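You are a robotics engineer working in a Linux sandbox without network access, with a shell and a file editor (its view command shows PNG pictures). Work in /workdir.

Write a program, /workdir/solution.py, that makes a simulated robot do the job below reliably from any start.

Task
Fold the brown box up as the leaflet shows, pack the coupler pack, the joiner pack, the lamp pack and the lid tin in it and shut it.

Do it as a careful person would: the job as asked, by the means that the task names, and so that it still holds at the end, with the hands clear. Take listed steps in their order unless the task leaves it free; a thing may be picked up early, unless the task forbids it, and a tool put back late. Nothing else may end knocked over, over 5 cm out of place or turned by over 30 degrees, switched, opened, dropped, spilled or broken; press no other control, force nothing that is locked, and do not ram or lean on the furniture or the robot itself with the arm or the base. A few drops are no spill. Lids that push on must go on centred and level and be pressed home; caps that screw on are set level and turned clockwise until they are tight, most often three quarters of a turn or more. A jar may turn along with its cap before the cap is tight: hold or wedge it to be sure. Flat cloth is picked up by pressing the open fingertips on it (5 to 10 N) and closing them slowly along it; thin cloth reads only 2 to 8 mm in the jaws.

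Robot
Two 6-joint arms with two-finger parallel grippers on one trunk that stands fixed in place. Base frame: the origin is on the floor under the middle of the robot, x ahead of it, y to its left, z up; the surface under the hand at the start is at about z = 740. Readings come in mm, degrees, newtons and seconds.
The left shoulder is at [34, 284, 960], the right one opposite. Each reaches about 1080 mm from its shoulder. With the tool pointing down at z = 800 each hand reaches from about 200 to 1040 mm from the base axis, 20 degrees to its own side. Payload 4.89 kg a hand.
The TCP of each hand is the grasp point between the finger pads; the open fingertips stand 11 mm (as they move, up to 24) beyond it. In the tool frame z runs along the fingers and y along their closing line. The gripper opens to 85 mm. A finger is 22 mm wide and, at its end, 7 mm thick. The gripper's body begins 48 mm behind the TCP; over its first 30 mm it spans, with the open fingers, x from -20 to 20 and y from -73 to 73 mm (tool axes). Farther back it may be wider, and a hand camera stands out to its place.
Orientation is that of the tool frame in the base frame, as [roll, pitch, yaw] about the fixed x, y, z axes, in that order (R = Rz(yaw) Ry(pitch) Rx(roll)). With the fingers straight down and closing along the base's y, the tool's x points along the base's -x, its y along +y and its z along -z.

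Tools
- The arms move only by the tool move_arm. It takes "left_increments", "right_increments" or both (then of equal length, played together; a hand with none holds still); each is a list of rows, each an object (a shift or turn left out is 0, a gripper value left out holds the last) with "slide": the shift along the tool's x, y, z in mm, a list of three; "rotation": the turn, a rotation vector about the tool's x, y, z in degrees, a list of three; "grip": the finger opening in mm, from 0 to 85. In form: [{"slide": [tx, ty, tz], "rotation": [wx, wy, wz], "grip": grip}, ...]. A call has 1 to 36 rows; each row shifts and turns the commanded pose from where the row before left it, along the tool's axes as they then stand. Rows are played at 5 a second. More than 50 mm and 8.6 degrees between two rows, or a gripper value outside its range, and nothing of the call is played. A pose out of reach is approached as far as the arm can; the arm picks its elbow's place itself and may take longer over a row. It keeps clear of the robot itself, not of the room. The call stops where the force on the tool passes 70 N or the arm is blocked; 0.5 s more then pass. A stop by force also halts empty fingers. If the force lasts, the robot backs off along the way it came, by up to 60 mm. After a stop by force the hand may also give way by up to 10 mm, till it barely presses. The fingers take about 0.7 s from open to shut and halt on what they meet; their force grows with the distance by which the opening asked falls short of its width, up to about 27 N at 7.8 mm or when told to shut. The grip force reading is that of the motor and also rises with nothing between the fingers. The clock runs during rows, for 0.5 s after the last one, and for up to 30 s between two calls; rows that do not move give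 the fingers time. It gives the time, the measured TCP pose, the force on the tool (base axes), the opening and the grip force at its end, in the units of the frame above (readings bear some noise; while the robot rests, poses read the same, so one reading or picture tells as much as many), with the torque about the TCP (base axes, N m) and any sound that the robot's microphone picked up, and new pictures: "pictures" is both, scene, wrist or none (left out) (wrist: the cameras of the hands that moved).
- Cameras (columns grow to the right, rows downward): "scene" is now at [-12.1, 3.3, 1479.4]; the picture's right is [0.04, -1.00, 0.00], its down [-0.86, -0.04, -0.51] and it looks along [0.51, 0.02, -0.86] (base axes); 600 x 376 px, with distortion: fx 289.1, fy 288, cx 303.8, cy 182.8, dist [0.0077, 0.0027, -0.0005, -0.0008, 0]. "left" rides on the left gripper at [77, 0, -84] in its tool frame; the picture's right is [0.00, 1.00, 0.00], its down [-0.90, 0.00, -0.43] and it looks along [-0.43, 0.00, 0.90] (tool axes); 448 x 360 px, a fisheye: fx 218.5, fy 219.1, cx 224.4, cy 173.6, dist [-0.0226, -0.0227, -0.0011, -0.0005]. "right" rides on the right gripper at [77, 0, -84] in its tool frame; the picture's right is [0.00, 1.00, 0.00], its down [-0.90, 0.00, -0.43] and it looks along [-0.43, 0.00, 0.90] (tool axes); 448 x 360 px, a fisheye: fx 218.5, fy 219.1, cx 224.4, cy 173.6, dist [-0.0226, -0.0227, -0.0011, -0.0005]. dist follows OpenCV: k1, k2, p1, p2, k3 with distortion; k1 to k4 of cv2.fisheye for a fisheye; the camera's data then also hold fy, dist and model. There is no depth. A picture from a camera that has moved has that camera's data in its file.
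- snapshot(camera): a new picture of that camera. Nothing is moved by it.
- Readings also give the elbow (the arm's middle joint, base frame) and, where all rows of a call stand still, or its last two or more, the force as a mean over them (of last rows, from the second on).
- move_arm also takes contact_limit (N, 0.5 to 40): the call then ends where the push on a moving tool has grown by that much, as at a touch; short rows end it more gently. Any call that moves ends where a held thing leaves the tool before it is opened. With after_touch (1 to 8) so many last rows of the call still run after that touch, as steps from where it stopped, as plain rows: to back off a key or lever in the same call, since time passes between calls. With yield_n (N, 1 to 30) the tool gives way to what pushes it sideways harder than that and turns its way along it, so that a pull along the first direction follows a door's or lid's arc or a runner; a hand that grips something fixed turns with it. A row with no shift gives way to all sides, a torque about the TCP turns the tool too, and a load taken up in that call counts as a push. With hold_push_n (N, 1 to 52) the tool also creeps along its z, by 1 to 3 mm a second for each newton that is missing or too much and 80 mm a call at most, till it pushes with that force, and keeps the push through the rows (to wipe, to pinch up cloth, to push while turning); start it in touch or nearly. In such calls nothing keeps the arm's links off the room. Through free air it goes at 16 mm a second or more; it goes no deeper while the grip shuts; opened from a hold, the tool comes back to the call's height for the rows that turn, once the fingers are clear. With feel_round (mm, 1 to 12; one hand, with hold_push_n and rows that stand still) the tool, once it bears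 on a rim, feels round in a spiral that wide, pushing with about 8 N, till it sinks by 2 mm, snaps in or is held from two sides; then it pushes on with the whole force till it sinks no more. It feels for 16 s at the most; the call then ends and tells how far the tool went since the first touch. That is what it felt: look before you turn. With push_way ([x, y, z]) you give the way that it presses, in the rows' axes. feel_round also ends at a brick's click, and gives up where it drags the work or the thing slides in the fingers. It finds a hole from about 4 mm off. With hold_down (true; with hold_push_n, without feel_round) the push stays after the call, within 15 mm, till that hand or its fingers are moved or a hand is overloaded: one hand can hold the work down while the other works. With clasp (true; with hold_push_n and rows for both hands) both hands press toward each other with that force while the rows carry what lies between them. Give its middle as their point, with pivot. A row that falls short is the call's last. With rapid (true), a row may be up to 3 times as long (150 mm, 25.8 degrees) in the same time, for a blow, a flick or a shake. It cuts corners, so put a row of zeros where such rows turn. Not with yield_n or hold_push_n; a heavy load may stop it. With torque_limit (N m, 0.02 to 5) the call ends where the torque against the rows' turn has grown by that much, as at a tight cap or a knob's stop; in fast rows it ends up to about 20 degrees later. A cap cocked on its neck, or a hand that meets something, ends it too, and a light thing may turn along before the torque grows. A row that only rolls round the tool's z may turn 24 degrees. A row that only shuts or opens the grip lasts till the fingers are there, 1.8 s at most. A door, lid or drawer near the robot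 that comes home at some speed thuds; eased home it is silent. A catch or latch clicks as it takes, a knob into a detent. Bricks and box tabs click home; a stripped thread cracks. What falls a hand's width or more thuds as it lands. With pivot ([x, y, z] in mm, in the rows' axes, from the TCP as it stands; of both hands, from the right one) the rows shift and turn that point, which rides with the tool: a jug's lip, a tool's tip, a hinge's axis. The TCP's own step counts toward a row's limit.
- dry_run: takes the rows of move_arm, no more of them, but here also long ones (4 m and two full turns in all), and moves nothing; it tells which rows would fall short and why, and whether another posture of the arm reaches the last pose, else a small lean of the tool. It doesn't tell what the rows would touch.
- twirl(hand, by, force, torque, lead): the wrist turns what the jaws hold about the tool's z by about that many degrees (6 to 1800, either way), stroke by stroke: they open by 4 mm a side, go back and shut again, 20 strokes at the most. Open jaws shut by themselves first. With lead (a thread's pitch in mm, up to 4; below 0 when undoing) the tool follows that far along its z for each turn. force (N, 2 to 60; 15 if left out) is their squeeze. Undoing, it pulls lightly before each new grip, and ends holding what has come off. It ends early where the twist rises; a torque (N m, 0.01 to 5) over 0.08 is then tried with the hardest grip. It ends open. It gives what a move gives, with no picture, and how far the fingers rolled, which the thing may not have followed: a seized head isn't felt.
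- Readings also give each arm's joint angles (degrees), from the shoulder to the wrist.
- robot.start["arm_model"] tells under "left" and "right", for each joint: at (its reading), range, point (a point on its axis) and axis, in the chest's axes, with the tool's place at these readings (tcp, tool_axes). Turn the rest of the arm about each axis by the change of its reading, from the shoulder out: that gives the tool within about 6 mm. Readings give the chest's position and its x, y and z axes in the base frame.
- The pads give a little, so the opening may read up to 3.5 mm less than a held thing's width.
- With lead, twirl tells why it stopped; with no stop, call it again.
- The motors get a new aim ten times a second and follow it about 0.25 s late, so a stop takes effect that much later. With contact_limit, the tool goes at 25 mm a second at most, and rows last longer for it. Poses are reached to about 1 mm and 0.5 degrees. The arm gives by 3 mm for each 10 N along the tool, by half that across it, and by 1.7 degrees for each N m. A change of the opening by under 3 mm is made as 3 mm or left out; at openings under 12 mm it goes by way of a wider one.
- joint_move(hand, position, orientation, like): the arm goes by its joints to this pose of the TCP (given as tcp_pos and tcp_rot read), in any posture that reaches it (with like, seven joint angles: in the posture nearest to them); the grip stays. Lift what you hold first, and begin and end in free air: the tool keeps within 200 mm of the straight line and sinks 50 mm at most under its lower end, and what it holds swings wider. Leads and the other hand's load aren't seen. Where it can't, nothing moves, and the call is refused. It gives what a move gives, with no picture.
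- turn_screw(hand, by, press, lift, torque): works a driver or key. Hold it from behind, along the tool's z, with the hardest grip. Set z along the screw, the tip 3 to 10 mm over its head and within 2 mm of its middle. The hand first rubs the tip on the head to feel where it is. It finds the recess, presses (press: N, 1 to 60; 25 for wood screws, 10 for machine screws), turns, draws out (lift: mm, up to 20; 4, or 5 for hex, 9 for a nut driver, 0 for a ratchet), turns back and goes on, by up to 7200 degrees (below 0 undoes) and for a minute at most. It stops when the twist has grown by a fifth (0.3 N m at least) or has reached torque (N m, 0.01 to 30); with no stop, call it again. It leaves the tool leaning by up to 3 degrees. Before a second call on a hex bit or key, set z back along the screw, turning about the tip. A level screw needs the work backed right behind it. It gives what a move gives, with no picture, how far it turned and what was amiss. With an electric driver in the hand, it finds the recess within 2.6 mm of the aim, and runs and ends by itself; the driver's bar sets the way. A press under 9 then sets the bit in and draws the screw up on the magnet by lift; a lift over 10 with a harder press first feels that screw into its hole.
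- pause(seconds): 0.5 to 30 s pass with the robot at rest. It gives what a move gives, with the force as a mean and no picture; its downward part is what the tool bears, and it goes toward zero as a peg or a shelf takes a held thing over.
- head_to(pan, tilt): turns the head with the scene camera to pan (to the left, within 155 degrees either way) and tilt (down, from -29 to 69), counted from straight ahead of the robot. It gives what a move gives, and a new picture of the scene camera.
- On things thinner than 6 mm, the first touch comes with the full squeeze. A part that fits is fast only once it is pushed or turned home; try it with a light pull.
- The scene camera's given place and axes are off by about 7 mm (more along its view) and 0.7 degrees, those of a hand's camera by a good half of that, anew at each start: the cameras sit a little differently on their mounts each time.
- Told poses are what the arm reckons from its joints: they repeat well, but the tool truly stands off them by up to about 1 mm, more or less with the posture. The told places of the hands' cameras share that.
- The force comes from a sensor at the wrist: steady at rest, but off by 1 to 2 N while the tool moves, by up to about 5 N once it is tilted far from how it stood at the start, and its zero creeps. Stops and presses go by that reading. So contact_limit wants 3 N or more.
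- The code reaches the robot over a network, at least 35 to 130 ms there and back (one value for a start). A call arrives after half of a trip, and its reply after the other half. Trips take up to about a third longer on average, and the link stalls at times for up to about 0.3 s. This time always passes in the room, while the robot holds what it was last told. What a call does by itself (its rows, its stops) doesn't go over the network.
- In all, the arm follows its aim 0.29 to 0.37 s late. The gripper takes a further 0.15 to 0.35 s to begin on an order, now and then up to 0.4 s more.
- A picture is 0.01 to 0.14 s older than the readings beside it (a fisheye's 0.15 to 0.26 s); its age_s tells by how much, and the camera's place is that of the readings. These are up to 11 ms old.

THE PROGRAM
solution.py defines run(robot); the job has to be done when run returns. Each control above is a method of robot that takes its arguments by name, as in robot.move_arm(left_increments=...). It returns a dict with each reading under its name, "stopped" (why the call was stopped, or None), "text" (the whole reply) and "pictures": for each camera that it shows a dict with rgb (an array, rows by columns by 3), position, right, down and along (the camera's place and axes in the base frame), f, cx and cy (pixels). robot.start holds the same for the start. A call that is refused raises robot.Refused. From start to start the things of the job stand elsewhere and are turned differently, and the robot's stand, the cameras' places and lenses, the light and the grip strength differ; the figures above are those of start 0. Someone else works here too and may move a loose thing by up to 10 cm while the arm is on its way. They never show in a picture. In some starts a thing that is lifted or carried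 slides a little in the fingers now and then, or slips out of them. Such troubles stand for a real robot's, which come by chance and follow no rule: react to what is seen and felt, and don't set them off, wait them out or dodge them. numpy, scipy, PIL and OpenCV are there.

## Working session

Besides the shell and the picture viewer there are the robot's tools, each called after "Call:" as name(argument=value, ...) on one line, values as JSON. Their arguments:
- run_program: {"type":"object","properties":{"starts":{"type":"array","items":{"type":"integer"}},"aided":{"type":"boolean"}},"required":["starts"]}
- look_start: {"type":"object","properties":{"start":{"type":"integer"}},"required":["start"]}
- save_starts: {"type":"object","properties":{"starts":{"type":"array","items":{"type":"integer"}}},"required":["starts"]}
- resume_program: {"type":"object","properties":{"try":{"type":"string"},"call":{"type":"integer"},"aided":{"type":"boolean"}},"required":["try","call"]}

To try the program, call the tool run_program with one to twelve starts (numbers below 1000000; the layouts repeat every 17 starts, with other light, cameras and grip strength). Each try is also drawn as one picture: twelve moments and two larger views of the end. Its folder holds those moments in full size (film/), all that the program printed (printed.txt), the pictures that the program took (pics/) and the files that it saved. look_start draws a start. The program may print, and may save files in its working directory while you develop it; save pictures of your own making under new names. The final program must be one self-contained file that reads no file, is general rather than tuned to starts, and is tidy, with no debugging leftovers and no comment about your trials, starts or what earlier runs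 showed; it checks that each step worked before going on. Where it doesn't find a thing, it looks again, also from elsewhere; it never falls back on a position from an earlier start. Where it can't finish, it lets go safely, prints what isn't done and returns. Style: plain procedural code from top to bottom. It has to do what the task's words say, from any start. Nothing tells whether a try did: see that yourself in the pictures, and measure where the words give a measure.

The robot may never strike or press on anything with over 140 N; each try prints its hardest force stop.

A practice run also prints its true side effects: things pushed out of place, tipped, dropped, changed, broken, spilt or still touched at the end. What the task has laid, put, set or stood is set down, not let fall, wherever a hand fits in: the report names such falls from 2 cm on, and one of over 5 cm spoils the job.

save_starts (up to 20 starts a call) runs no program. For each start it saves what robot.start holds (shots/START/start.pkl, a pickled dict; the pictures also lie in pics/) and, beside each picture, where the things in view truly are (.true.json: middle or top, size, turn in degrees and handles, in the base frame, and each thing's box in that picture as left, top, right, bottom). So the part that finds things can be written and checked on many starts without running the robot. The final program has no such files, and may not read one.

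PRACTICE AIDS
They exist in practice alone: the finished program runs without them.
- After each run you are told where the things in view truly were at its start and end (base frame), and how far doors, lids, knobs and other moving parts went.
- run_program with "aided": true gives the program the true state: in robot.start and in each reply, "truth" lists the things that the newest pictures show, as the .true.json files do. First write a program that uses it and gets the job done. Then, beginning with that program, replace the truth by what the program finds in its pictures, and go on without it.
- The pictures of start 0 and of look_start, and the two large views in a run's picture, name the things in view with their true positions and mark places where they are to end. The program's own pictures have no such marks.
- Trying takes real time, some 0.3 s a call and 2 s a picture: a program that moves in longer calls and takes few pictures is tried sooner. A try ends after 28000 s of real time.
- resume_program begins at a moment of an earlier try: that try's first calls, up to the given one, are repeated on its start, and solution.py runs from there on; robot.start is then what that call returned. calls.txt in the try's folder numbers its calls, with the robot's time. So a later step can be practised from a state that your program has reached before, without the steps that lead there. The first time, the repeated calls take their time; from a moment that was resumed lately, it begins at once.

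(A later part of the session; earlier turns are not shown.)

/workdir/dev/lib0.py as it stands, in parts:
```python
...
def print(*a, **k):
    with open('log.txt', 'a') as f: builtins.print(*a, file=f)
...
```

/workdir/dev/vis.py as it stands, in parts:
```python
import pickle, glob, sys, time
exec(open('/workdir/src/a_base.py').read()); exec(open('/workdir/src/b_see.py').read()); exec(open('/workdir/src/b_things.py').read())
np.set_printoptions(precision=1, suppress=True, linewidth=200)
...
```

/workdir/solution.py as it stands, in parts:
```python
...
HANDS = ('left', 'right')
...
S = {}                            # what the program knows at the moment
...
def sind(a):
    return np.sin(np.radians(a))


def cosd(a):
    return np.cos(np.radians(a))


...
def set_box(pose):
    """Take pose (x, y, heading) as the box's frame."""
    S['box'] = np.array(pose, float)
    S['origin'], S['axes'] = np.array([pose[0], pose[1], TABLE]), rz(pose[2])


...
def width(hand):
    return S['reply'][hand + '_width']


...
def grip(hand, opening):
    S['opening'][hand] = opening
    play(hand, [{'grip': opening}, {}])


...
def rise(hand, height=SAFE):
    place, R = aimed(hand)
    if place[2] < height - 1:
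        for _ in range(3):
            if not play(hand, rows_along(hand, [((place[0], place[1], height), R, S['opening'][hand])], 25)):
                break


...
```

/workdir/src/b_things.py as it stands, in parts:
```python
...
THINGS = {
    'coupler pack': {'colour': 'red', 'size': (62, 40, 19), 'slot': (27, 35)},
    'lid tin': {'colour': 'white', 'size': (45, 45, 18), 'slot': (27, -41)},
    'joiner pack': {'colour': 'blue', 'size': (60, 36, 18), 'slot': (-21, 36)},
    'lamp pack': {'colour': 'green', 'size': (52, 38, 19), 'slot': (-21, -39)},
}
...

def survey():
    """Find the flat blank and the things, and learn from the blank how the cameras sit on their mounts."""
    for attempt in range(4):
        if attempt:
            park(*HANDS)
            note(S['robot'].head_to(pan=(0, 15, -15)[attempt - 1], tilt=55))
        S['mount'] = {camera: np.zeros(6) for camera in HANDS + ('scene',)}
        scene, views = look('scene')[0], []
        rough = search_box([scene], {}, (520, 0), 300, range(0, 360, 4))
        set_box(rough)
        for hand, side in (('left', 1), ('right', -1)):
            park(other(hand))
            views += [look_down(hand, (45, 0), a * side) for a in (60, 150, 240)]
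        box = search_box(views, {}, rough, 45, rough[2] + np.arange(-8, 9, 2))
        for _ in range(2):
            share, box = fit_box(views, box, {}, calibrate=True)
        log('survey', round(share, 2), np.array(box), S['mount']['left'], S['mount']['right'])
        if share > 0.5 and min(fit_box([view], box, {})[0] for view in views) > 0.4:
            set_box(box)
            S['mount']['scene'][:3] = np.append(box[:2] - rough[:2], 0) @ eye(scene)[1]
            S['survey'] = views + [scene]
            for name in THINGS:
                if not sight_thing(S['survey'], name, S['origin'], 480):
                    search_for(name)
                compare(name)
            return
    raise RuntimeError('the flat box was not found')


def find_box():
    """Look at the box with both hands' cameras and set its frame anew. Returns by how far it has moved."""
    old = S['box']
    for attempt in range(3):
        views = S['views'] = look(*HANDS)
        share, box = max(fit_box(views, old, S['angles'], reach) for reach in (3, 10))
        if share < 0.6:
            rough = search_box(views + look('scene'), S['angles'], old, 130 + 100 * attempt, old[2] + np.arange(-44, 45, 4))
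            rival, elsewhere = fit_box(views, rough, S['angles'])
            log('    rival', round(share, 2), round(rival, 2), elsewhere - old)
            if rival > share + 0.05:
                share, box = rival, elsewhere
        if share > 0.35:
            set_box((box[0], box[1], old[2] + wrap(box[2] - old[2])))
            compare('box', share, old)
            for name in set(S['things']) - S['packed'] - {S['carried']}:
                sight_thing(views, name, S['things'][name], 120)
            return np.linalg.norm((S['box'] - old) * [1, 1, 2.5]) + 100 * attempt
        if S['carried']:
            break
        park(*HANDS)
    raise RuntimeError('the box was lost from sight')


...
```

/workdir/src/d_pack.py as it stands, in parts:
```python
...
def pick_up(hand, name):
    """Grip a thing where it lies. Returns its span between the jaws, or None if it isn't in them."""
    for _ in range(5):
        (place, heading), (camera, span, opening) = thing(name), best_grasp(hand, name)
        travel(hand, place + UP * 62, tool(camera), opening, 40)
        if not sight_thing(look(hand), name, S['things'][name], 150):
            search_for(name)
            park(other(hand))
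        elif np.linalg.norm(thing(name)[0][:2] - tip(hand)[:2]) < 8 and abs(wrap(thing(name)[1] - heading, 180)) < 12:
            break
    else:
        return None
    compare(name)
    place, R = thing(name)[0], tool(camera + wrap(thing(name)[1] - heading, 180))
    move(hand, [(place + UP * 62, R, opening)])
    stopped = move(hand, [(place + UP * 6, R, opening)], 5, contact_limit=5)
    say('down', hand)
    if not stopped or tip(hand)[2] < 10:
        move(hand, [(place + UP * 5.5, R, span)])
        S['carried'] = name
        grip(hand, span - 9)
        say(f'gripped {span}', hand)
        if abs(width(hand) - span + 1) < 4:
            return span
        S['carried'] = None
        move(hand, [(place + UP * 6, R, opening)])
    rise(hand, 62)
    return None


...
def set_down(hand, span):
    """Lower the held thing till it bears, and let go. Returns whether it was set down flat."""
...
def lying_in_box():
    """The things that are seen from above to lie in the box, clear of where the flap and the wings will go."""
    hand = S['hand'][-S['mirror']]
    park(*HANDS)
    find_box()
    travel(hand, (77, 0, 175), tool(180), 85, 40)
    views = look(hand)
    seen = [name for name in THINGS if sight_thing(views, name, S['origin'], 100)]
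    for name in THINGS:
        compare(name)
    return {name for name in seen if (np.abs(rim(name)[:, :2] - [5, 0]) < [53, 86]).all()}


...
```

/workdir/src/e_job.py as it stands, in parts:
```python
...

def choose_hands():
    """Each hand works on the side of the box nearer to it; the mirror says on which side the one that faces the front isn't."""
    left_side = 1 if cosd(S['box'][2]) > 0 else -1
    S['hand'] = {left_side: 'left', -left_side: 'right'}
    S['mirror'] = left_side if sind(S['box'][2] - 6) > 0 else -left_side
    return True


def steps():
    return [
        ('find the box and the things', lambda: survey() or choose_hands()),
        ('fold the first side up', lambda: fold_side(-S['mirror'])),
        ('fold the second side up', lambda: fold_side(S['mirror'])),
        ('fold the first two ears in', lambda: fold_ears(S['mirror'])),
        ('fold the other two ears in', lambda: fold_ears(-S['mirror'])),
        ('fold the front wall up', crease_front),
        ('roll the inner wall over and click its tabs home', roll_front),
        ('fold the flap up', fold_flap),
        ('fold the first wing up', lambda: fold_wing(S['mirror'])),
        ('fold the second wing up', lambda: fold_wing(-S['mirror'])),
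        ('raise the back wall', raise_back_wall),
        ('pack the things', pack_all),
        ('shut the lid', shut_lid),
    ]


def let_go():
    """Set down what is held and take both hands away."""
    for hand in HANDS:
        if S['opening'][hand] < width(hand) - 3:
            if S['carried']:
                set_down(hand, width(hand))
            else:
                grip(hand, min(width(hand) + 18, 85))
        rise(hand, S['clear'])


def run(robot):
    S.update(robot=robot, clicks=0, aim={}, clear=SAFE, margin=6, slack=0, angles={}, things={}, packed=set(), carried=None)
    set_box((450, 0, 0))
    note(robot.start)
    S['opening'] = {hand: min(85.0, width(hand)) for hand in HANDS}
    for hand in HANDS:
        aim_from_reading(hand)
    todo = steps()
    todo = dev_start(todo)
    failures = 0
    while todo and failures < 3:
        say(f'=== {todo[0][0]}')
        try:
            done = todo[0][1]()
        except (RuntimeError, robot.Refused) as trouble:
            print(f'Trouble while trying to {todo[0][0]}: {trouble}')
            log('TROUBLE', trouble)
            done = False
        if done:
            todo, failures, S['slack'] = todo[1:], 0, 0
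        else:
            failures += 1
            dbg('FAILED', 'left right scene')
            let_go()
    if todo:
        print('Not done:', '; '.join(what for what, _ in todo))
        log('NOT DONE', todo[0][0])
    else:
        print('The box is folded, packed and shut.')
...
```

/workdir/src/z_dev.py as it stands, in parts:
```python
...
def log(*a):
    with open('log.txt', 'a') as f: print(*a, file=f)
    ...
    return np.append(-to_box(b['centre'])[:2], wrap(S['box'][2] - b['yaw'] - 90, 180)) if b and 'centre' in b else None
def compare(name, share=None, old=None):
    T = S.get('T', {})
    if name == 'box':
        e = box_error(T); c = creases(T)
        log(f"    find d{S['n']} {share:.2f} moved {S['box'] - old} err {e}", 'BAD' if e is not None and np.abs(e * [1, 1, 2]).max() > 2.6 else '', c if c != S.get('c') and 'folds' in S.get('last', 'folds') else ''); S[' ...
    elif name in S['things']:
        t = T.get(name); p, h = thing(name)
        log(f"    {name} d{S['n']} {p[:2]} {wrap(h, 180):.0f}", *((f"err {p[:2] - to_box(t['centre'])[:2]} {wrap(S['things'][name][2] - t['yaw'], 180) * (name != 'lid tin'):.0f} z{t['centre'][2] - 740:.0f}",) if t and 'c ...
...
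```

```bash
cd /workdir && python3 - <<'EOF'
import re
p='src/e_job.py'; s=open(p).read()
s=s.replace('''def choose_hands():
    """Each hand works on the side of the box nearer to it; the mirror says on which side the one that faces the front isn't."""
    left_side = 1 if cosd(S['box'][2]) > 0 else -1
    S['hand'] = {left_side: 'left', -left_side: 'right'}
    S['mirror'] = left_side if sind(S['box'][2] - 6) > 0 else -left_side
    return True


''','')
s=s.replace("lambda: survey() or choose_hands()),", "survey),")
s=s.replace('''    """Set down what is held and take both hands away."""
    for hand in HANDS:
        if S['opening'][hand] < width(hand) - 3:
            if S['carried']:
                set_down(hand, width(hand))
            else:
                grip(hand, min(width(hand) + 18, 85))
        rise(hand, S['clear'])
''','''    """Set down what is held and take both hands away."""
    for hand in HANDS:
        if S['opening'][hand] < width(hand) - 3:
            if S['carried']:
                set_down(hand, width(hand))
            else:
                grip(hand, min(width(hand) + 18, 85))
        rise(hand, S['clear'])
    S['carried'] = None


def attempt(what, step):
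    """Run one step. Returns whether it says that it has worked; a step that breaks off has not."""
    try:
        return step()
    except Exception as trouble:
        print(f'Trouble while trying to {what}: {trouble}')
        log('TROUBLE', repr(trouble))
        return False
''')
s=s.replace('''        try:
            done = todo[0][1]()
        except (RuntimeError, robot.Refused) as trouble:
            print(f'Trouble while trying to {todo[0][0]}: {trouble}')
            log('TROUBLE', trouble)
            done = False
        if done:
''','''        if attempt(*todo[0]):
''')
s=s.replace("            let_go()\n", "            attempt('let go', let_go)\n")
open(p,'w').write(s)

p='src/b_things.py'; s=open(p).read()
s=s.replace('''def survey():
''','''def choose_hands():
    """Each hand works on the side of the box that is nearer to it: v > 0 is side 1, v < 0 side -1.

    The hand of side S['mirror'] is the one that works from behind the lid; the other one works at the front wall."""
    left_side = 1 if cosd(S['box'][2]) > 0 else -1
    S['hand'] = {left_side: 'left', -left_side: 'right'}
    S['mirror'] = left_side if sind(S['box'][2] - 6) > 0 else -left_side


def survey():
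''')
s=s.replace('''            set_box(box)
            S['mount']['scene']''','''            set_box(box)
            choose_hands()
            S['mount']['scene']''')
s=s.replace('''                compare(name)
            return
''','''                compare(name)
            return True
''')
s=s.replace("    for attempt in range(4):\n        if attempt:", "    for again in range(4):\n        if again:").replace("[attempt - 1]", "[again - 1]")
s=s.replace("for attempt in range(3):", "for again in range(3):").replace("100 * attempt", "100 * again")
open(p,'w').write(s)

p='src/d_pack.py'; s=open(p).read()
s=s.replace('''    for name in THINGS:
        compare(name)
    return {name''','''    compare(*THINGS)
    return {name''')
open(p,'w').write(s)
p='src/z_dev.py'; s=open(p).read()
s=s.replace('''def compare(name, share=None, old=None):
    T = S.get('T', {})
''','''def compare(name, share=None, old=None, *more):
    if more: return [compare(n) for n in THINGS]
    T = S.get('T', {})
''')
open(p,'w').write(s)
EOF
grep -n "attempt" src/*.py
cat > dev/final.py <<'EOF'
"""Build the final solution.py: the sources without their development lines."""
import re, subprocess
hook = re.compile(r'\s*(say|dbg|log|log_stop|log_short|log_lean|compare)\(|\s*todo = dev_start')
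text = ''.join(line for f in 'a_base b_see b_things c_fold d_pack e_job'.split()
               for line in open(f'/workdir/src/{f}.py') if not hook.match(line))
open('/workdir/solution.py', 'w').write(text)
compile(text, 'solution.py', 'exec')
subprocess.run('python3 -m pyflakes /workdir/solution.py; wc -l /workdir/solution.py', shell=True)
EOF
python3 dev/final.py; python3 - <<'EOF'
import ast,builtins
src=open('/workdir/solution.py').read(); t=ast.parse(src)
defs={n.name for n in t.body if isinstance(n,ast.FunctionDef)}
names=[n.id for n in ast.walk(t) if isinstance(n,ast.Name) and isinstance(n.ctx,ast.Load)]
print('unused', [d for d in defs if d not in names])
stored={n.id for n in ast.walk(t) if isinstance(n,ast.Name) and isinstance(n.ctx,ast.Store)}|{a.arg for n in ast.walk(t) if isinstance(n,ast.arguments) for a in n.args+n.kwonlyargs+([n.vararg] if n.vararg else [])+([n.kwarg] if n.kwarg else [])}|{n.name for n in ast.walk(t) if isinstance(n,ast.FunctionDef)}
print('undefined', {n for n in names if n not in stored and not hasattr(builtins,n)})
for f in ast.walk(t):
    if isinstance(f,ast.FunctionDef):
        st={n.id for n in ast.walk(f) if isinstance(n,ast.Name) and isinstance(n.ctx,ast.Store)}|{a.arg for a in f.args.args}
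        ld={n.id for n in ast.walk(f) if isinstance(n,ast.Name) and isinstance(n.ctx,ast.Load)}
        if st-ld-{'_'}: print(f.name,'unused vars',st-ld-{'_'})
        sh=st&defs
        if sh: print(f.name,'shadows',sh)
print(max(len(l) for l in src.splitlines()))
EOF
```

```text
src/e_job.py:35:def attempt(what, step):
src/e_job.py:57:        if attempt(*todo[0]):
src/e_job.py:62:            attempt('let go', let_go)
1381 /workdir/solution.py
unused ['run']
undefined {'ndimage', 'trouble', 'least_squares', 'KDTree', 'cv2', 'np', 'Rotation'}
set_box shadows {'pose'}
plane shadows {'steps'}
match_edges shadows {'steps'}
161
python3.13: No module named pyflakes
```

Call:
run_program(starts=[100,101,102,103,104,105,106,107,108,109,110,111])

```text
start 100: the program ran to its end; ended at 874 s after 508 calls; force stops 0; side effects: none; picture: runs/066_start100/film.png
truly, at the start (base frame, mm): brown box middle [380.0, 3.0, 741.0], turned -99.0 degrees; coupler pack middle [371.0, 231.0, 749.0], turned 14.0 degrees; brown box inside top [382.0, 3.0, 743.0], turned -99.0 degrees; joiner pack middle [485.0, 195.0, 749.0], turned 112.0 degrees; lamp pack middle [540.0, -238.0, 749.0], turned 21.0 degrees; lid tin middle [283.0, -216.0, 749.0], turned -144.0 degrees; brown box left lid wing middle [556.0, 79.0, 741.0], turned to 0.0 degrees (shut 90.0, open 0.0); brown box left back ear middle [479.0, 102.0, 741.0], turned to 0.0 degrees (shut 90.0, open 0.0); box leaflet middle [824.0, 12.0, 873.0], turned -81.0 degrees; brown box left side middle [399.0, 116.0, 741.0], turned to 0.0 degrees (shut 90.0, open 0.0); brown box right lid wing middle [522.0, -125.0, 741.0], turned to 0.0 degrees (shut 90.0, open 0.0); brown box lid flap middle [608.0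, -35.0, 741.0], turned to 0.0 degrees (shut 90.0, open 0.0); brown box lid middle [537.0, -23.0, 741.0], turned to -0.0 degrees (shut 90.0, open 0.0); folded red t-shirt middle [340.0, -437.0, 771.0], turned 1.0 degrees; brown box right back ear middle [442.0, -123.0, 741.0], turned to 0.0 degrees (shut 90.0, open 0.0); brown box back wall middle [461.0, -10.0, 741.0], turned to -0.0 degrees (shut 90.0, open 0.0)
truly, at the end (base frame, mm): brown box inside top [387.0, 4.0, 743.0], turned -100.0 degrees; folded red t-shirt middle [340.0, -437.0, 771.0], turned 1.0 degrees; folded red t-shirt middle [347.0, -427.0, 750.0], turned -1.0 degrees; brown box left side middle [401.0, 95.0, 764.0], turned to 89.7 degrees (shut 90.0, open 0.0); brown box right side middle [369.0, -86.0, 764.0], turned to 89.7 degrees (shut 90.0, open 0.0); brown box wall top middle [330.0, 14.0, 787.0], turned to 82.6 degrees (shut 90.0, open 0.0); brown box lid middle [392.0, 3.0, 785.0], turned to 94.3 degrees (shut 90.0, open 0.0); brown box back wall middle [444.0, -6.0, 764.0], turned to 87.3 degrees (shut 90.0, open 0.0); brown box lid flap middle [338.0, 13.0, 765.0], turned to 85.3 degrees (shut 90.0, open 0.0); brown box inner wall middle [334.0, 14.0, 765.0], turned to 96.4 degrees (shut 90.0, open 0.0); brown box front wall middle [327.0, 15.0, 764.0], turned to 89.4 degrees (shut 90.0, open 0.0)
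truly, parts that move: brown box left lid wing turns from 90 (shut) to 0 (open) degrees: 0 at the start, 0 to 168.2 on the way, 95.7 at the end; brown box left back ear turns from 90 (shut) to 0 (open) degrees: 0 at the start, -4.5 to 155.3 on the way, 89.4 at the end; brown box left side turns from 90 (shut) to 0 (open) degrees: 0 at the start, 0 to 136.6 on the way, 89.7 at the end; brown box right lid wing turns from 90 (shut) to 0 (open) degrees: 0 at the start, 0 to 165.3 on the way, 94.4 at the end; brown box lid flap turns from 90 (shut) to 0 (open) degrees: 0 at the start, 0 to 135 on the way, 85.3 at the end; brown box lid turns from 90 (shut) to 0 (open) degrees: -0 at the start, -0.1 to 94.8 on the way, 94.3 at the end; brown box right back ear turns from 90 (shut) to 0 (open) degrees: 0 at the start, -2.7 to 154.6 on the way, 89.4 at the end; brown box back wall turns from 90 (shut) to 0 (open) degrees: -0 at the start, -0.3 to 90.6 on the way, 87.3 at the end
The box is folded, packed and shut.

start 101: the program ran to its end; ended at 857 s after 504 calls; force stops 0; side effects: none; picture: runs/066_start101/film.png
truly, at the start (base frame, mm): brown box middle [422.0, 21.0, 741.0], turned -61.0 degrees; coupler pack middle [385.0, 250.0, 749.0], turned -2.0 degrees; brown box inside top [424.0, 22.0, 743.0], turned -61.0 degrees; joiner pack middle [515.0, 281.0, 749.0], turned 32.0 degrees; lamp pack middle [459.0, -228.0, 749.0], turned 115.0 degrees; lid tin middle [609.0, -101.0, 749.0], turned -20.0 degrees; brown box left lid wing middle [513.0, 189.0, 741.0], turned to 0.0 degrees (shut 90.0, open 0.0); brown box lid flap middle [624.0, 132.0, 741.0], turned to 0.0 degrees (shut 90.0, open 0.0); brown box right side middle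 [477.0, -79.0, 741.0], turned to 0.0 degrees (shut 90.0, open 0.0); brown box lid middle [561.0, 98.0, 741.0], turned to -0.0 degrees (shut 90.0, open 0.0); brown box left back ear middle [438.0, 160.0, 741.0], turned to 0.0 degrees (shut 90.0, open 0.0); brown box right back ear middle [548.0, -39.0, 741.0], turned to 0.0 degrees (shut 90.0, open 0.0); brown box right front ear middle [403.0, -119.0, 741.0], turned to -0.0 degrees (shut 90.0, open 0.0); folded red t-shirt middle [440.0, -437.0, 771.0], turned 1.0 degrees; folded red t-shirt middle [447.0, -428.0, 750.0], turned -1.0 degrees; brown box back wall middle [494.0, 61.0, 741.0], turned to -0.0 degrees (shut 90.0, open 0.0)
truly, at the end (base frame, mm): folded red t-shirt middle [440.0, -437.0, 771.0], turned 1.0 degrees; folded red t-shirt middle [447.0, -428.0, 750.0], turned -1.0 degrees; brown box left lid wing middle [386.0, 96.0, 769.0], turned to 93.7 degrees (shut 90.0, open 0.0); brown box left side middle [379.0, 98.0, 764.0], turned to 89.6 degrees (shut 90.0, open 0.0); brown box right side middle [468.0, -62.0, 764.0], turned to 89.6 degrees (shut 90.0, open 0.0); brown box wall top middle [375.0, -9.0, 787.0], turned to 77.2 degrees (shut 90.0, open 0.0); brown box front wall middle [372.0, -11.0, 764.0], turned to 89.5 degrees (shut 90.0, open 0.0); brown box inner wall middle [378.0, -7.0, 766.0], turned to 101.7 degrees (shut 90.0, open 0.0); brown box lid flap middle [382.0, -5.0, 767.0], turned to 86.0 degrees (shut 90.0, open 0.0); brown box back wall middle [476.0, 47.0, 764.0], turned to 87.3 degrees (shut 90.0, open 0.0); brown box lid middle [430.0, 22.0, 786.0], turned to 93.6 degrees (shut 90.0, open 0.0)
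truly, parts that move: brown box left lid wing turns from 90 (shut) to 0 (open) degrees: 0 at the start, 0 to 164 on the way, 93.7 at the end; brown box lid flap turns from 90 (shut) to 0 (open) degrees: 0 at the start, 0 to 136.1 on the way, 86 at the end; brown box right side turns from 90 (shut) to 0 (open) degrees: 0 at the start, 0 to 136.5 on the way, 89.6 at the end; brown box lid turns from 90 (shut) to 0 (open) degrees: -0 at the start, -0.1 to 94.1 on the way, 93.6 at the end; brown box left back ear turns from 90 (shut) to 0 (open) degrees: 0 at the start, -2.5 to 155.3 on the way, 89.4 at the end; brown box right back ear turns from 90 (shut) to 0 (open) degrees: 0 at the start, -4.2 to 154.6 on the way, 89.4 at the end; brown box right front ear turns from 90 (shut) to 0 (open) degrees: -0 at the start, -4.2 to 154 on the way, 89.6 at the end; brown box back wall turns from 90 (shut) to 0 (open) degrees: -0 at the start, -0.2 to 90.6 on the way, 87.3 at the end
The box is folded, packed and shut.

start 102: the program ran to its end; ended at 943 s after 546 calls; force stops 0; side effects: none; picture: runs/066_start102/film.png
truly, at the start (base frame, mm): brown box middle [433.0, -70.0, 741.0], turned -86.0 degrees; coupler pack middle [382.0, 185.0, 749.0], turned -80.0 degrees; brown box inside top [435.0, -70.0, 743.0], turned -86.0 degrees; joiner pack middle [504.0, 131.0, 749.0], turned 135.0 degrees; lamp pack middle [571.0, -255.0, 749.0], turned -46.0 degrees; lid tin middle [400.0, -284.0, 749.0], turned 128.0 degrees; brown box left back ear middle [507.0, 49.0, 741.0], turned to 0.0 degrees (shut 90.0, open 0.0); brown box left lid wing middle [587.0, 44.0, 741.0], turned to 0.0 degrees (shut 90.0, open 0.0); brown box left side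 middle [426.0, 44.0, 741.0], turned to 0.0 degrees (shut 90.0, open 0.0); brown box lid middle [591.0, -60.0, 741.0], turned to -0.0 degrees (shut 90.0, open 0.0); brown box back wall middle [515.0, -65.0, 741.0], turned to -0.0 degrees (shut 90.0, open 0.0); brown box lid flap middle [663.0, -55.0, 741.0], turned to 0.0 degrees (shut 90.0, open 0.0); brown box left front ear middle [341.0, 38.0, 741.0], turned to -0.0 degrees (shut 90.0, open 0.0); folded red t-shirt middle [390.0, -487.0, 771.0], turned 1.0 degrees; box leaflet middle [837.0, -37.0, 873.0], turned -77.0 degrees; folded red t-shirt middle [397.0, -478.0, 750.0], turned -1.0 degrees
truly, at the end (base frame, mm): brown box middle [440.0, -73.0, 741.0], turned -87.0 degrees; folded red t-shirt middle [390.0, -487.0, 771.0], turned 1.0 degrees; folded red t-shirt middle [397.0, -478.0, 750.0], turned -1.0 degrees; brown box left side middle [435.0, 18.0, 764.0], turned to 89.7 degrees (shut 90.0, open 0.0); brown box right side middle [445.0, -165.0, 764.0], turned to 89.7 degrees (shut 90.0, open 0.0); brown box wall top middle [384.0, -76.0, 787.0], turned to 75.9 degrees (shut 90.0, open 0.0); brown box lid middle [447.0, -73.0, 785.0], turned to 93.8 degrees (shut 90.0, open 0.0); brown box lid flap middle [392.0, -76.0, 766.0], turned to 85.8 degrees (shut 90.0, open 0.0); brown box inner wall middle [388.0, -76.0, 766.0], turned to 102.9 degrees (shut 90.0, open 0.0); brown box front wall middle [381.0, -76.0, 764.0], turned to 89.6 degrees (shut 90.0, open 0.0); brown box back wall middle [500.0, -70.0, 764.0], turned to 87.3 degrees (shut 90.0, open 0.0)
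truly, parts that move: brown box left back ear turns from 90 (shut) to 0 (open) degrees: 0 at the start, -3.5 to 154.5 on the way, 89.4 at the end; brown box left lid wing turns from 90 (shut) to 0 (open) degrees: 0 at the start, 0 to 165.6 on the way, 94.7 at the end; brown box left side turns from 90 (shut) to 0 (open) degrees: 0 at the start, 0 to 136.1 on the way, 89.7 at the end; brown box lid turns from 90 (shut) to 0 (open) degrees: -0 at the start, -0.1 to 95.2 on the way, 93.8 at the end; brown box back wall turns from 90 (shut) to 0 (open) degrees: -0 at the start, -0.2 to 90.6 on the way, 87.3 at the end; brown box lid flap turns from 90 (shut) to 0 (open) degrees: 0 at the start, -0.1 to 134.9 on the way, 85.8 at the end; brown box left front ear turns from 90 (shut) to 0 (open) degrees: -0 at the start, -3.5 to 152.5 on the way, 89.6 at the end; brown box right side turns from 90 (shut) to 0 (open) degrees: 0 at the start, 0 to 135.9 on the way, 89.7 at the end
The box is folded, packed and shut.

start 103: the program ran to its end; ended at 898 s after 512 calls; force stops 0; side effects: none; picture: runs/066_start103/film.png
truly, at the start (base frame, mm): brown box middle [463.0, -20.0, 741.0], turned 118.0 degrees; coupler pack middle [286.0, 218.0, 749.0], turned 138.0 degrees; brown box inside top [462.0, -20.0, 743.0], turned 118.0 degrees; joiner pack middle [288.0, 105.0, 749.0], turned -80.0 degrees; lamp pack middle [556.0, -216.0, 749.0], turned -88.0 degrees; lid tin middle [251.0, -219.0, 749.0], turned -34.0 degrees; box leaflet middle [784.0, 63.0, 873.0], turned -92.0 degrees; brown box left side middle [518.0, -120.0, 741.0], turned to 0.0 degrees (shut 90.0, open 0.0); brown box left back ear middle [446.0, -158.0, 741.0],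 turned to 0.0 degrees (shut 90.0, open 0.0); brown box inner wall middle [580.0, 44.0, 741.0], turned to 0.0 degrees (shut 90.0, open 0.0); brown box right front ear middle [483.0, 121.0, 741.0], turned to -0.0 degrees (shut 90.0, open 0.0); brown box wall top middle [558.0, 32.0, 741.0], turned to -0.0 degrees (shut 90.0, open 0.0); brown box left front ear middle [592.0, -80.0, 741.0], turned to -0.0 degrees (shut 90.0, open 0.0); brown box left lid wing middle [371.0, -187.0, 741.0], turned to 0.0 degrees (shut 90.0, open 0.0); brown box front wall middle [535.0, 19.0, 741.0], turned to -0.0 degrees (shut 90.0, open 0.0); brown box back wall middle [391.0, -58.0, 741.0], turned to -0.0 degrees (shut 90.0, open 0.0)
truly, at the end (base frame, mm): folded red t-shirt middle [340.0, -437.0, 771.0], turned 1.0 degrees; folded red t-shirt middle [347.0, -428.0, 750.0], turned -1.0 degrees; brown box right side middle [442.0, 72.0, 764.0], turned to 89.6 degrees (shut 90.0, open 0.0); brown box left side middle [510.0, -98.0, 764.0], turned to 89.6 degrees (shut 90.0, open 0.0); brown box wall top middle [528.0, 8.0, 787.0], turned to 77.2 degrees (shut 90.0, open 0.0); brown box back wall middle [420.0, -36.0, 764.0], turned to 87.3 degrees (shut 90.0, open 0.0); brown box lid middle [470.0, -16.0, 786.0], turned to 93.4 degrees (shut 90.0, open 0.0); brown box lid flap middle [520.0, 5.0, 767.0], turned to 86.2 degrees (shut 90.0, open 0.0); brown box inner wall middle [525.0, 7.0, 766.0], turned to 101.7 degrees (shut 90.0, open 0.0); brown box front wall middle [531.0, 9.0, 764.0], turned to 89.5 degrees (shut 90.0, open 0.0); box leaflet middle [784.0, 63.0, 873.0], turned -92.0 degrees; red t-shirt middle [734.0, -550.0, 743.0], its own corners (two of the hem, then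 the upper outer ends) [[474.0, -368.0, 742.0], [474.0, -732.0, 745.0], [861.0, -824.0, 745.0], [861.0, -276.0, 743.0]], the middle of its top edge [958.0, -550.0, 742.0], 100% lying open
truly, parts that move: brown box left side turns from 90 (shut) to 0 (open) degrees: 0 at the start, 0 to 135.7 on the way, 89.6 at the end; brown box left back ear turns from 90 (shut) to 0 (open) degrees: 0 at the start, -2.6 to 154.7 on the way, 89.4 at the end; brown box inner wall turns from 90 (shut) to 0 (open) degrees: 0 at the start, 0 to 142.9 on the way, 101.7 at the end; brown box right front ear turns from 90 (shut) to 0 (open) degrees: -0 at the start, -2.2 to 152.9 on the way, 89.6 at the end; brown box wall top turns from 90 (shut) to 0 (open) degrees: -0 at the start, -0 to 79.3 on the way, 77.2 at the end; brown box left front ear turns from 90 (shut) to 0 (open) degrees: -0 at the start, -2.6 to 153 on the way, 89.6 at the end; brown box left lid wing turns from 90 (shut) to 0 (open) degrees: 0 at the start, 0 to 166 on the way, 95.1 at the end; brown box front wall turns from 90 (shut) to 0 (open) degrees: -0 at the start, -0.3 to 90.6 on the way, 89.5 at the end
The box is folded, packed and shut.

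start 104: the program ran to its end; ended at 908 s after 545 calls; force stops 0; side effects: none; picture: runs/066_start104/film.png
truly, at the start (base frame, mm): brown box middle [372.0, 27.0, 741.0], turned -70.0 degrees; coupler pack middle [302.0, 203.0, 749.0], turned -159.0 degrees; brown box inside top [374.0, 27.0, 743.0], turned -70.0 degrees; joiner pack middle [432.0, 297.0, 749.0], turned 121.0 degrees; lamp pack middle [457.0, -174.0, 749.0], turned -81.0 degrees; lid tin middle [259.0, -192.0, 749.0], turned 74.0 degrees; brown box left lid wing middle [489.0, 178.0, 741.0], turned to 0.0 degrees (shut 90.0, open 0.0); brown box lid flap middle [589.0, 104.0, 741.0], turned to 0.0 degrees (shut 90.0, open 0.0); brown box lid middle [521.0, 80.0, 741.0], turned to -0.0 degrees (shut 90.0, open 0.0); brown box left back ear middle [410.0, 161.0, 741.0], turned to 0.0 degrees (shut 90.0, open 0.0); brown box right back ear middle [487.0, -53.0, 741.0], turned to 0.0 degrees (shut 90.0, open 0.0); brown box right lid wing middle [558.0, -17.0, 741.0], turned to 0.0 degrees (shut 90.0, open 0.0); brown box right side middle [410.0, -81.0, 741.0], turned to 0.0 degrees (shut 90.0, open 0.0); box leaflet middle [809.0, 41.0, 873.0], turned -82.0 degrees; brown box back wall middle [449.0, 54.0, 741.0], turned to -0.0 degrees (shut 90.0, open 0.0); brown box left side middle [334.0, 134.0, 741.0], turned to 0.0 degrees (shut 90.0, open 0.0)
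truly, at the end (base frame, mm): brown box middle [380.0, 25.0, 741.0], turned -70.0 degrees; folded red t-shirt middle [340.0, -387.0, 771.0], turned 1.0 degrees; folded red t-shirt middle [347.0, -378.0, 750.0], turned -1.0 degrees; brown box right side middle [410.0, -61.0, 764.0], turned to 89.6 degrees (shut 90.0, open 0.0); brown box left lid wing middle [355.0, 108.0, 770.0], turned to 94.9 degrees (shut 90.0, open 0.0); brown box left side middle [349.0, 112.0, 764.0], turned to 89.6 degrees (shut 90.0, open 0.0); brown box wall top middle [327.0, 7.0, 787.0], turned to 78.6 degrees (shut 90.0, open 0.0); brown box back wall middle [436.0, 46.0, 764.0], turned to 87.2 degrees (shut 90.0, open 0.0); brown box lid middle [386.0, 28.0, 786.0], turned to 93.1 degrees (shut 90.0, open 0.0); brown box lid flap middle [335.0, 9.0, 768.0], turned to 86.5 degrees (shut 90.0, open 0.0); brown box inner wall middle [330.0, 8.0, 766.0], turned to 100.3 degrees (shut 90.0, open 0.0); brown box front wall middle [324.0, 6.0, 764.0], turned to 89.5 degrees (shut 90.0, open 0.0)
truly, parts that move: brown box left lid wing turns from 90 (shut) to 0 (open) degrees: 0 at the start, 0 to 166.1 on the way, 94.9 at the end; brown box lid flap turns from 90 (shut) to 0 (open) degrees: 0 at the start, 0 to 134.3 on the way, 86.5 at the end; brown box lid turns from 90 (shut) to 0 (open) degrees: -0 at the start, -0.2 to 93.5 on the way, 93.1 at the end; brown box left back ear turns from 90 (shut) to 0 (open) degrees: 0 at the start, -3.5 to 156 on the way, 89.4 at the end; brown box right back ear turns from 90 (shut) to 0 (open) degrees: 0 at the start, -3.2 to 156 on the way, 89.4 at the end; brown box right lid wing turns from 90 (shut) to 0 (open) degrees: 0 at the start, 0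 to 167 on the way, 95.4 at the end; brown box right side turns from 90 (shut) to 0 (open) degrees: 0 at the start, 0 to 136 on the way, 89.6 at the end; brown box back wall turns from 90 (shut) to 0 (open) degrees: -0 at the start, -0.2 to 90.6 on the way, 87.2 at the end
The box is folded, packed and shut.

start 105: the program ran to its end; ended at 853 s after 501 calls; force stops 0; side effects: none; picture: runs/066_start105/film.png
truly, at the start (base frame, mm): brown box middle [464.0, -111.0, 741.0], turned -92.0 degrees; coupler pack middle [397.0, 133.0, 749.0], turned 31.0 degrees; brown box inside top [465.0, -111.0, 743.0], turned -92.0 degrees; joiner pack middle [591.0, 88.0, 749.0], turned -120.0 degrees; lamp pack middle [437.0, -316.0, 749.0], turned 30.0 degrees; lid tin middle [353.0, -331.0, 749.0], turned -14.0 degrees; brown box left back ear middle [548.0, 1.0, 741.0], turned to 0.0 degrees (shut 90.0, open 0.0); folded red t-shirt middle [440.0, -537.0, 771.0], turned 1.0 degrees; brown box left side middle [467.0, 4.0, 741.0], turned to 0.0 degrees (shut 90.0, open 0.0); brown box left lid wing middle [627.0, -12.0, 741.0], turned to 0.0 degrees (shut 90.0, open 0.0); folded red t-shirt middle [447.0, -528.0, 750.0], turned -1.0 degrees; brown box left front ear middle [383.0, 6.0, 741.0], turned to -0.0 degrees (shut 90.0, open 0.0); brown box back wall middle [545.0, -113.0, 741.0], turned to -0.0 degrees (shut 90.0, open 0.0); brown box right back ear middle [542.0, -227.0, 741.0], turned to 0.0 degrees (shut 90.0, open 0.0); brown box lid middle [622.0, -115.0, 741.0], turned to -0.0 degrees (shut 90.0, open 0.0); brown box right side middle [461.0, -225.0, 741.0], turned to 0.0 degrees (shut 90.0, open 0.0)
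truly, at the end (base frame, mm): folded red t-shirt middle [440.0, -537.0, 771.0], turned 1.0 degrees; folded red t-shirt middle [447.0, -528.0, 750.0], turned -1.0 degrees; brown box left side middle [474.0, -23.0, 764.0], turned to 89.7 degrees (shut 90.0, open 0.0); brown box right side middle [467.0, -207.0, 764.0], turned to 89.7 degrees (shut 90.0, open 0.0); brown box left lid wing middle [478.0, -30.0, 770.0], turned to 95.4 degrees (shut 90.0, open 0.0); brown box right lid wing middle [472.0, -201.0, 770.0], turned to 95.0 degrees (shut 90.0, open 0.0); brown box wall top middle [414.0, -113.0, 787.0], turned to 79.3 degrees (shut 90.0, open 0.0); brown box lid middle [478.0, -115.0, 787.0], turned to 92.7 degrees (shut 90.0, open 0.0); brown box lid flap middle [423.0, -113.0, 768.0], turned to 86.8 degrees (shut 90.0, open 0.0); brown box inner wall middle [418.0, -113.0, 766.0], turned to 99.6 degrees (shut 90.0, open 0.0); brown box front wall middle [411.0, -113.0, 764.0], turned to 89.5 degrees (shut 90.0, open 0.0); brown box back wall middle [531.0, -117.0, 764.0], turned to 87.2 degrees (shut 90.0, open 0.0)
truly, parts that move: brown box left back ear turns from 90 (shut) to 0 (open) degrees: 0 at the start, -2.3 to 155.1 on the way, 89.4 at the end; brown box left side turns from 90 (shut) to 0 (open) degrees: 0 at the start, 0 to 135.5 on the way, 89.7 at the end; brown box left lid wing turns from 90 (shut) to 0 (open) degrees: 0 at the start, 0 to 166.8 on the way, 95.4 at the end; brown box left front ear turns from 90 (shut) to 0 (open) degrees: -0 at the start, -2.3 to 155.1 on the way, 89.6 at the end; brown box back wall turns from 90 (shut) to 0 (open) degrees: -0 at the start, -0.2 to 90.6 on the way, 87.2 at the end; brown box right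 back ear turns from 90 (shut) to 0 (open) degrees: 0 at the start, -2.7 to 154 on the way, 89.4 at the end; brown box lid turns from 90 (shut) to 0 (open) degrees: -0 at the start, -0.1 to 94.6 on the way, 92.7 at the end; brown box right side turns from 90 (shut) to 0 (open) degrees: 0 at the start, 0 to 135.7 on the way, 89.7 at the end
The box is folded, packed and shut.

start 106: the program ran to its end; ended at 884 s after 506 calls; force stops 0; side effects: none; picture: runs/066_start106/film.png
truly, at the start (base frame, mm): brown box middle [634.0, -9.0, 741.0], turned -41.0 degrees; coupler pack middle [361.0, 76.0, 749.0], turned 122.0 degrees; brown box inside top [635.0, -8.0, 743.0], turned -41.0 degrees; joiner pack middle [458.0, 99.0, 749.0], turned -108.0 degrees; lamp pack middle [857.0, -75.0, 749.0], turned -135.0 degrees; lid tin middle [729.0, -230.0, 749.0], turned -30.0 degrees; brown box left lid wing middle [660.0, 181.0, 741.0], turned to 0.0 degrees (shut 90.0, open 0.0); brown box left back ear middle [600.0, 127.0, 741.0], turned to 0.0 degrees (shut 90.0, open 0.0); brown box inner wall middle [548.0, -110.0, 741.0], turned to -0.0 degrees (shut 90.0, open 0.0); brown box lid middle [737.0, 111.0, 741.0], turned to -0.0 degrees (shut 90.0, open 0.0); brown box lid flap middle [784.0, 166.0, 741.0], turned to 0.0 degrees (shut 90.0, open 0.0); brown box right front ear middle [666.0, -147.0, 741.0], turned to -0.0 degrees (shut 90.0, open 0.0); brown box wall top middle [564.0, -91.0, 741.0], turned to -0.0 degrees (shut 90.0, open 0.0); brown box back wall middle [687.0, 53.0, 741.0], turned to -0.0 degrees (shut 90.0, open 0.0); brown box left side middle [547.0, 65.0, 741.0], turned to 0.0 degrees (shut 90.0, open 0.0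); brown box front wall middle [581.0, -71.0, 741.0], turned to -0.0 degrees (shut 90.0, open 0.0)
truly, at the end (base frame, mm): brown box left side middle [571.0, 45.0, 764.0], turned to 89.6 degrees (shut 90.0, open 0.0); brown box wall top middle [607.0, -57.0, 787.0], turned to 80.9 degrees (shut 90.0, open 0.0); brown box front wall middle [604.0, -59.0, 764.0], turned to 89.4 degrees (shut 90.0, open 0.0); brown box inner wall middle [609.0, -54.0, 765.0], turned to 98.1 degrees (shut 90.0, open 0.0); brown box lid flap middle [612.0, -50.0, 766.0], turned to 85.8 degrees (shut 90.0, open 0.0); brown box back wall middle [680.0, 33.0, 764.0], turned to 87.3 degrees (shut 90.0, open 0.0); brown box lid middle [647.0, -8.0, 785.0], turned to 93.8 degrees (shut 90.0, open 0.0); brown box right side middle [713.0, -71.0, 764.0], turned to 89.6 degrees (shut 90.0, open 0.0); box leaflet middle [904.0, 309.0, 873.0], turned -61.0 degrees; folded red t-shirt middle [903.0, -352.0, 771.0], turned 46.0 degrees; folded red t-shirt middle [901.0, -340.0, 750.0], turned 44.0 degrees
truly, parts that move: brown box left lid wing turns from 90 (shut) to 0 (open) degrees: 0 at the start, 0 to 167.1 on the way, 95.6 at the end; brown box left back ear turns from 90 (shut) to 0 (open) degrees: 0 at the start, -1.1 to 156.1 on the way, 89.4 at the end; brown box inner wall turns from 90 (shut) to 0 (open) degrees: -0 at the start, -0 to 145.5 on the way, 98.1 at the end; brown box lid turns from 90 (shut) to 0 (open) degrees: -0 at the start, -0.1 to 94.1 on the way, 93.8 at the end; brown box lid flap turns from 90 (shut) to 0 (open) degrees: 0 at the start, -0.1 to 135.6 on the way, 85.8 at the end; brown box right front ear turns from 90 (shut) to 0 (open) degrees: -0 at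 the start, -2.3 to 152.9 on the way, 89.6 at the end; brown box wall top turns from 90 (shut) to 0 (open) degrees: -0 at the start, -0 to 83.2 on the way, 80.9 at the end; brown box back wall turns from 90 (shut) to 0 (open) degrees: -0 at the start, -0.3 to 90.6 on the way, 87.3 at the end
The box is folded, packed and shut.

start 107: the program ran to its end; ended at 936 s after 541 calls; force stops 0; side effects: none; picture: runs/066_start107/film.png
truly, at the start (base frame, mm): brown box middle [393.0, -2.0, 741.0], turned -85.0 degrees; coupler pack middle [357.0, 201.0, 749.0], turned 136.0 degrees; brown box inside top [395.0, -2.0, 743.0], turned -85.0 degrees; joiner pack middle [483.0, 210.0, 749.0], turned 92.0 degrees; lamp pack middle [462.0, -188.0, 749.0], turned 21.0 degrees; lid tin middle [266.0, -228.0, 749.0], turned -75.0 degrees; brown box left lid wing middle [546.0, 114.0, 741.0], turned to 0.0 degrees (shut 90.0, open 0.0); box leaflet middle [771.0, 75.0, 873.0], turned -87.0 degrees; brown box left back ear middle [465.0, 118.0, 741.0], turned to 0.0 degrees (shut 90.0, open 0.0); red t-shirt middle [734.0, -550.0, 743.0], its own corners (two of the hem, then the upper outer ends) [[474.0, -367.0, 742.0], [475.0, -732.0, 745.0], [861.0, -824.0, 745.0], [861.0, -275.0, 743.0]], the middle of its top edge [958.0, -550.0, 742.0], 100% lying open; brown box right lid wing middle [562.0, -93.0, 741.0], turned to 0.0 degrees (shut 90.0, open 0.0); brown box lid flap middle [623.0, 16.0, 741.0], turned to 0.0 degrees (shut 90.0, open 0.0); brown box lid middle [551.0, 10.0, 741.0], turned to -0.0 degrees (shut 90.0, open 0.0); brown box left side middle [384.0, 112.0, 741.0], turned to 0.0 degrees (shut 90.0, open 0.0); brown box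 right back ear middle [483.0, -109.0, 741.0], turned to 0.0 degrees (shut 90.0, open 0.0); brown box back wall middle [475.0, 4.0, 741.0], turned to -0.0 degrees (shut 90.0, open 0.0)
truly, at the end (base frame, mm): brown box inside top [399.0, -4.0, 743.0], turned -85.0 degrees; folded red t-shirt middle [340.0, -437.0, 771.0], turned 1.0 degrees; folded red t-shirt middle [347.0, -427.0, 750.0], turned -1.0 degrees; brown box right side middle [405.0, -95.0, 764.0], turned to 89.8 degrees (shut 90.0, open 0.0); brown box left side middle [389.0, 87.0, 764.0], turned to 89.8 degrees (shut 90.0, open 0.0); brown box wall top middle [341.0, -9.0, 787.0], turned to 76.9 degrees (shut 90.0, open 0.0); brown box lid middle [404.0, -3.0, 785.0], turned to 93.8 degrees (shut 90.0, open 0.0); brown box lid flap middle [349.0, -8.0, 766.0], turned to 85.8 degrees (shut 90.0, open 0.0); brown box inner wall middle [345.0, -8.0, 766.0], turned to 101.9 degrees (shut 90.0, open 0.0); brown box front wall middle [338.0, -9.0, 764.0], turned to 89.5 degrees (shut 90.0, open 0.0); brown box back wall middle [457.0, 1.0, 764.0], turned to 87.3 degrees (shut 90.0, open 0.0); box leaflet middle [771.0, 75.0, 873.0], turned -87.0 degrees
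truly, parts that move: brown box left lid wing turns from 90 (shut) to 0 (open) degrees: 0 at the start, 0 to 163.3 on the way, 93.5 at the end; brown box left back ear turns from 90 (shut) to 0 (open) degrees: 0 at the start, -2.8 to 155.3 on the way, 89.4 at the end; brown box right lid wing turns from 90 (shut) to 0 (open) degrees: 0 at the start, 0 to 168 on the way, 96.2 at the end; brown box lid flap turns from 90 (shut) to 0 (open) degrees: 0 at the start, 0 to 137 on the way, 85.8 at the end; brown box lid turns from 90 (shut) to 0 (open) degrees: -0 at the start, -0.1 to 95.5 on the way, 93.8 at the end; brown box left side turns from 90 (shut) to 0 (open) degrees: 0 at the start, 0 to 135.8 on the way, 89.8 at the end; brown box right back ear turns from 90 (shut) to 0 (open) degrees: 0 at the start, -4.4 to 155.6 on the way, 89.4 at the end; brown box back wall turns from 90 (shut) to 0 (open) degrees: -0 at the start, -0.2 to 90.6 on the way, 87.3 at the end
The box is folded, packed and shut.

start 108: the program ran to its end; ended at 855 s after 510 calls; force stops 0; side effects: none; picture: runs/066_start108/film.png
truly, at the start (base frame, mm): brown box middle [373.0, 15.0, 741.0], turned -82.0 degrees; coupler pack middle [275.0, 220.0, 749.0], turned 107.0 degrees; brown box inside top [374.0, 15.0, 743.0], turned -82.0 degrees; joiner pack middle [404.0, 230.0, 749.0], turned -24.0 degrees; lamp pack middle [445.0, -226.0, 749.0], turned 45.0 degrees; lid tin middle [339.0, -219.0, 749.0], turned 46.0 degrees; brown box left lid wing middle [518.0, 139.0, 741.0], turned to 0.0 degrees (shut 90.0, open 0.0); brown box left back ear middle [438.0, 138.0, 741.0], turned to 0.0 degrees (shut 90.0, open 0.0); brown box right lid wing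 middle [546.0, -66.0, 741.0], turned to 0.0 degrees (shut 90.0, open 0.0); brown box right back ear middle [468.0, -87.0, 741.0], turned to 0.0 degrees (shut 90.0, open 0.0); brown box lid flap middle [601.0, 46.0, 741.0], turned to 0.0 degrees (shut 90.0, open 0.0); box leaflet middle [781.0, 36.0, 873.0], turned -100.0 degrees; brown box lid middle [529.0, 36.0, 741.0], turned to -0.0 degrees (shut 90.0, open 0.0); brown box right side middle [388.0, -98.0, 741.0], turned to 0.0 degrees (shut 90.0, open 0.0); brown box back wall middle [454.0, 26.0, 741.0], turned to -0.0 degrees (shut 90.0, open 0.0); brown box left side middle [357.0, 128.0, 741.0], turned to 0.0 degrees (shut 90.0, open 0.0)
truly, at the end (base frame, mm): brown box inside top [377.0, 15.0, 743.0], turned -82.0 degrees; folded red t-shirt middle [340.0, -437.0, 771.0], turned 1.0 degrees; brown box right side middle [387.0, -76.0, 764.0], turned to 89.6 degrees (shut 90.0, open 0.0); brown box left side middle [363.0, 106.0, 764.0], turned to 89.6 degrees (shut 90.0, open 0.0); folded red t-shirt middle [347.0, -428.0, 750.0], turned -1.0 degrees; brown box lid middle [382.0, 16.0, 786.0], turned to 93.4 degrees (shut 90.0, open 0.0); brown box wall top middle [319.0, 7.0, 787.0], turned to 79.2 degrees (shut 90.0, open 0.0); brown box back wall middle [435.0, 23.0, 764.0], turned to 87.2 degrees (shut 90.0, open 0.0); brown box lid flap middle [328.0, 8.0, 767.0], turned to 86.2 degrees (shut 90.0, open 0.0); brown box inner wall middle [323.0, 8.0, 766.0], turned to 99.8 degrees (shut 90.0, open 0.0); brown box front wall middle [316.0, 7.0, 764.0], turned to 89.5 degrees (shut 90.0, open 0.0)
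truly, parts that move: brown box left lid wing turns from 90 (shut) to 0 (open) degrees: 0 at the start, 0 to 163.2 on the way, 93.1 at the end; brown box left back ear turns from 90 (shut) to 0 (open) degrees: 0 at the start, -3.4 to 154.1 on the way, 89.4 at the end; brown box right lid wing turns from 90 (shut) to 0 (open) degrees: 0 at the start, 0 to 165.6 on the way, 94.5 at the end; brown box right back ear turns from 90 (shut) to 0 (open) degrees: 0 at the start, -2.6 to 155 on the way, 89.4 at the end; brown box lid flap turns from 90 (shut) to 0 (open) degrees: 0 at the start, -0.1 to 134.8 on the way, 86.2 at the end; brown box lid turns from 90 (shut) to 0 (open) degrees: -0 at the start, -0.1 to 94.5 on the way, 93.4 at the end; brown box right side turns from 90 (shut) to 0 (open) degrees: 0 at the start, 0 to 135.7 on the way, 89.6 at the end; brown box back wall turns from 90 (shut) to 0 (open) degrees: -0 at the start, -0.2 to 90.6 on the way, 87.2 at the end
The box is folded, packed and shut.

start 109: the program ran to its end; ended at 935 s after 537 calls; force stops 0; side effects: none; picture: runs/066_start109/film.png
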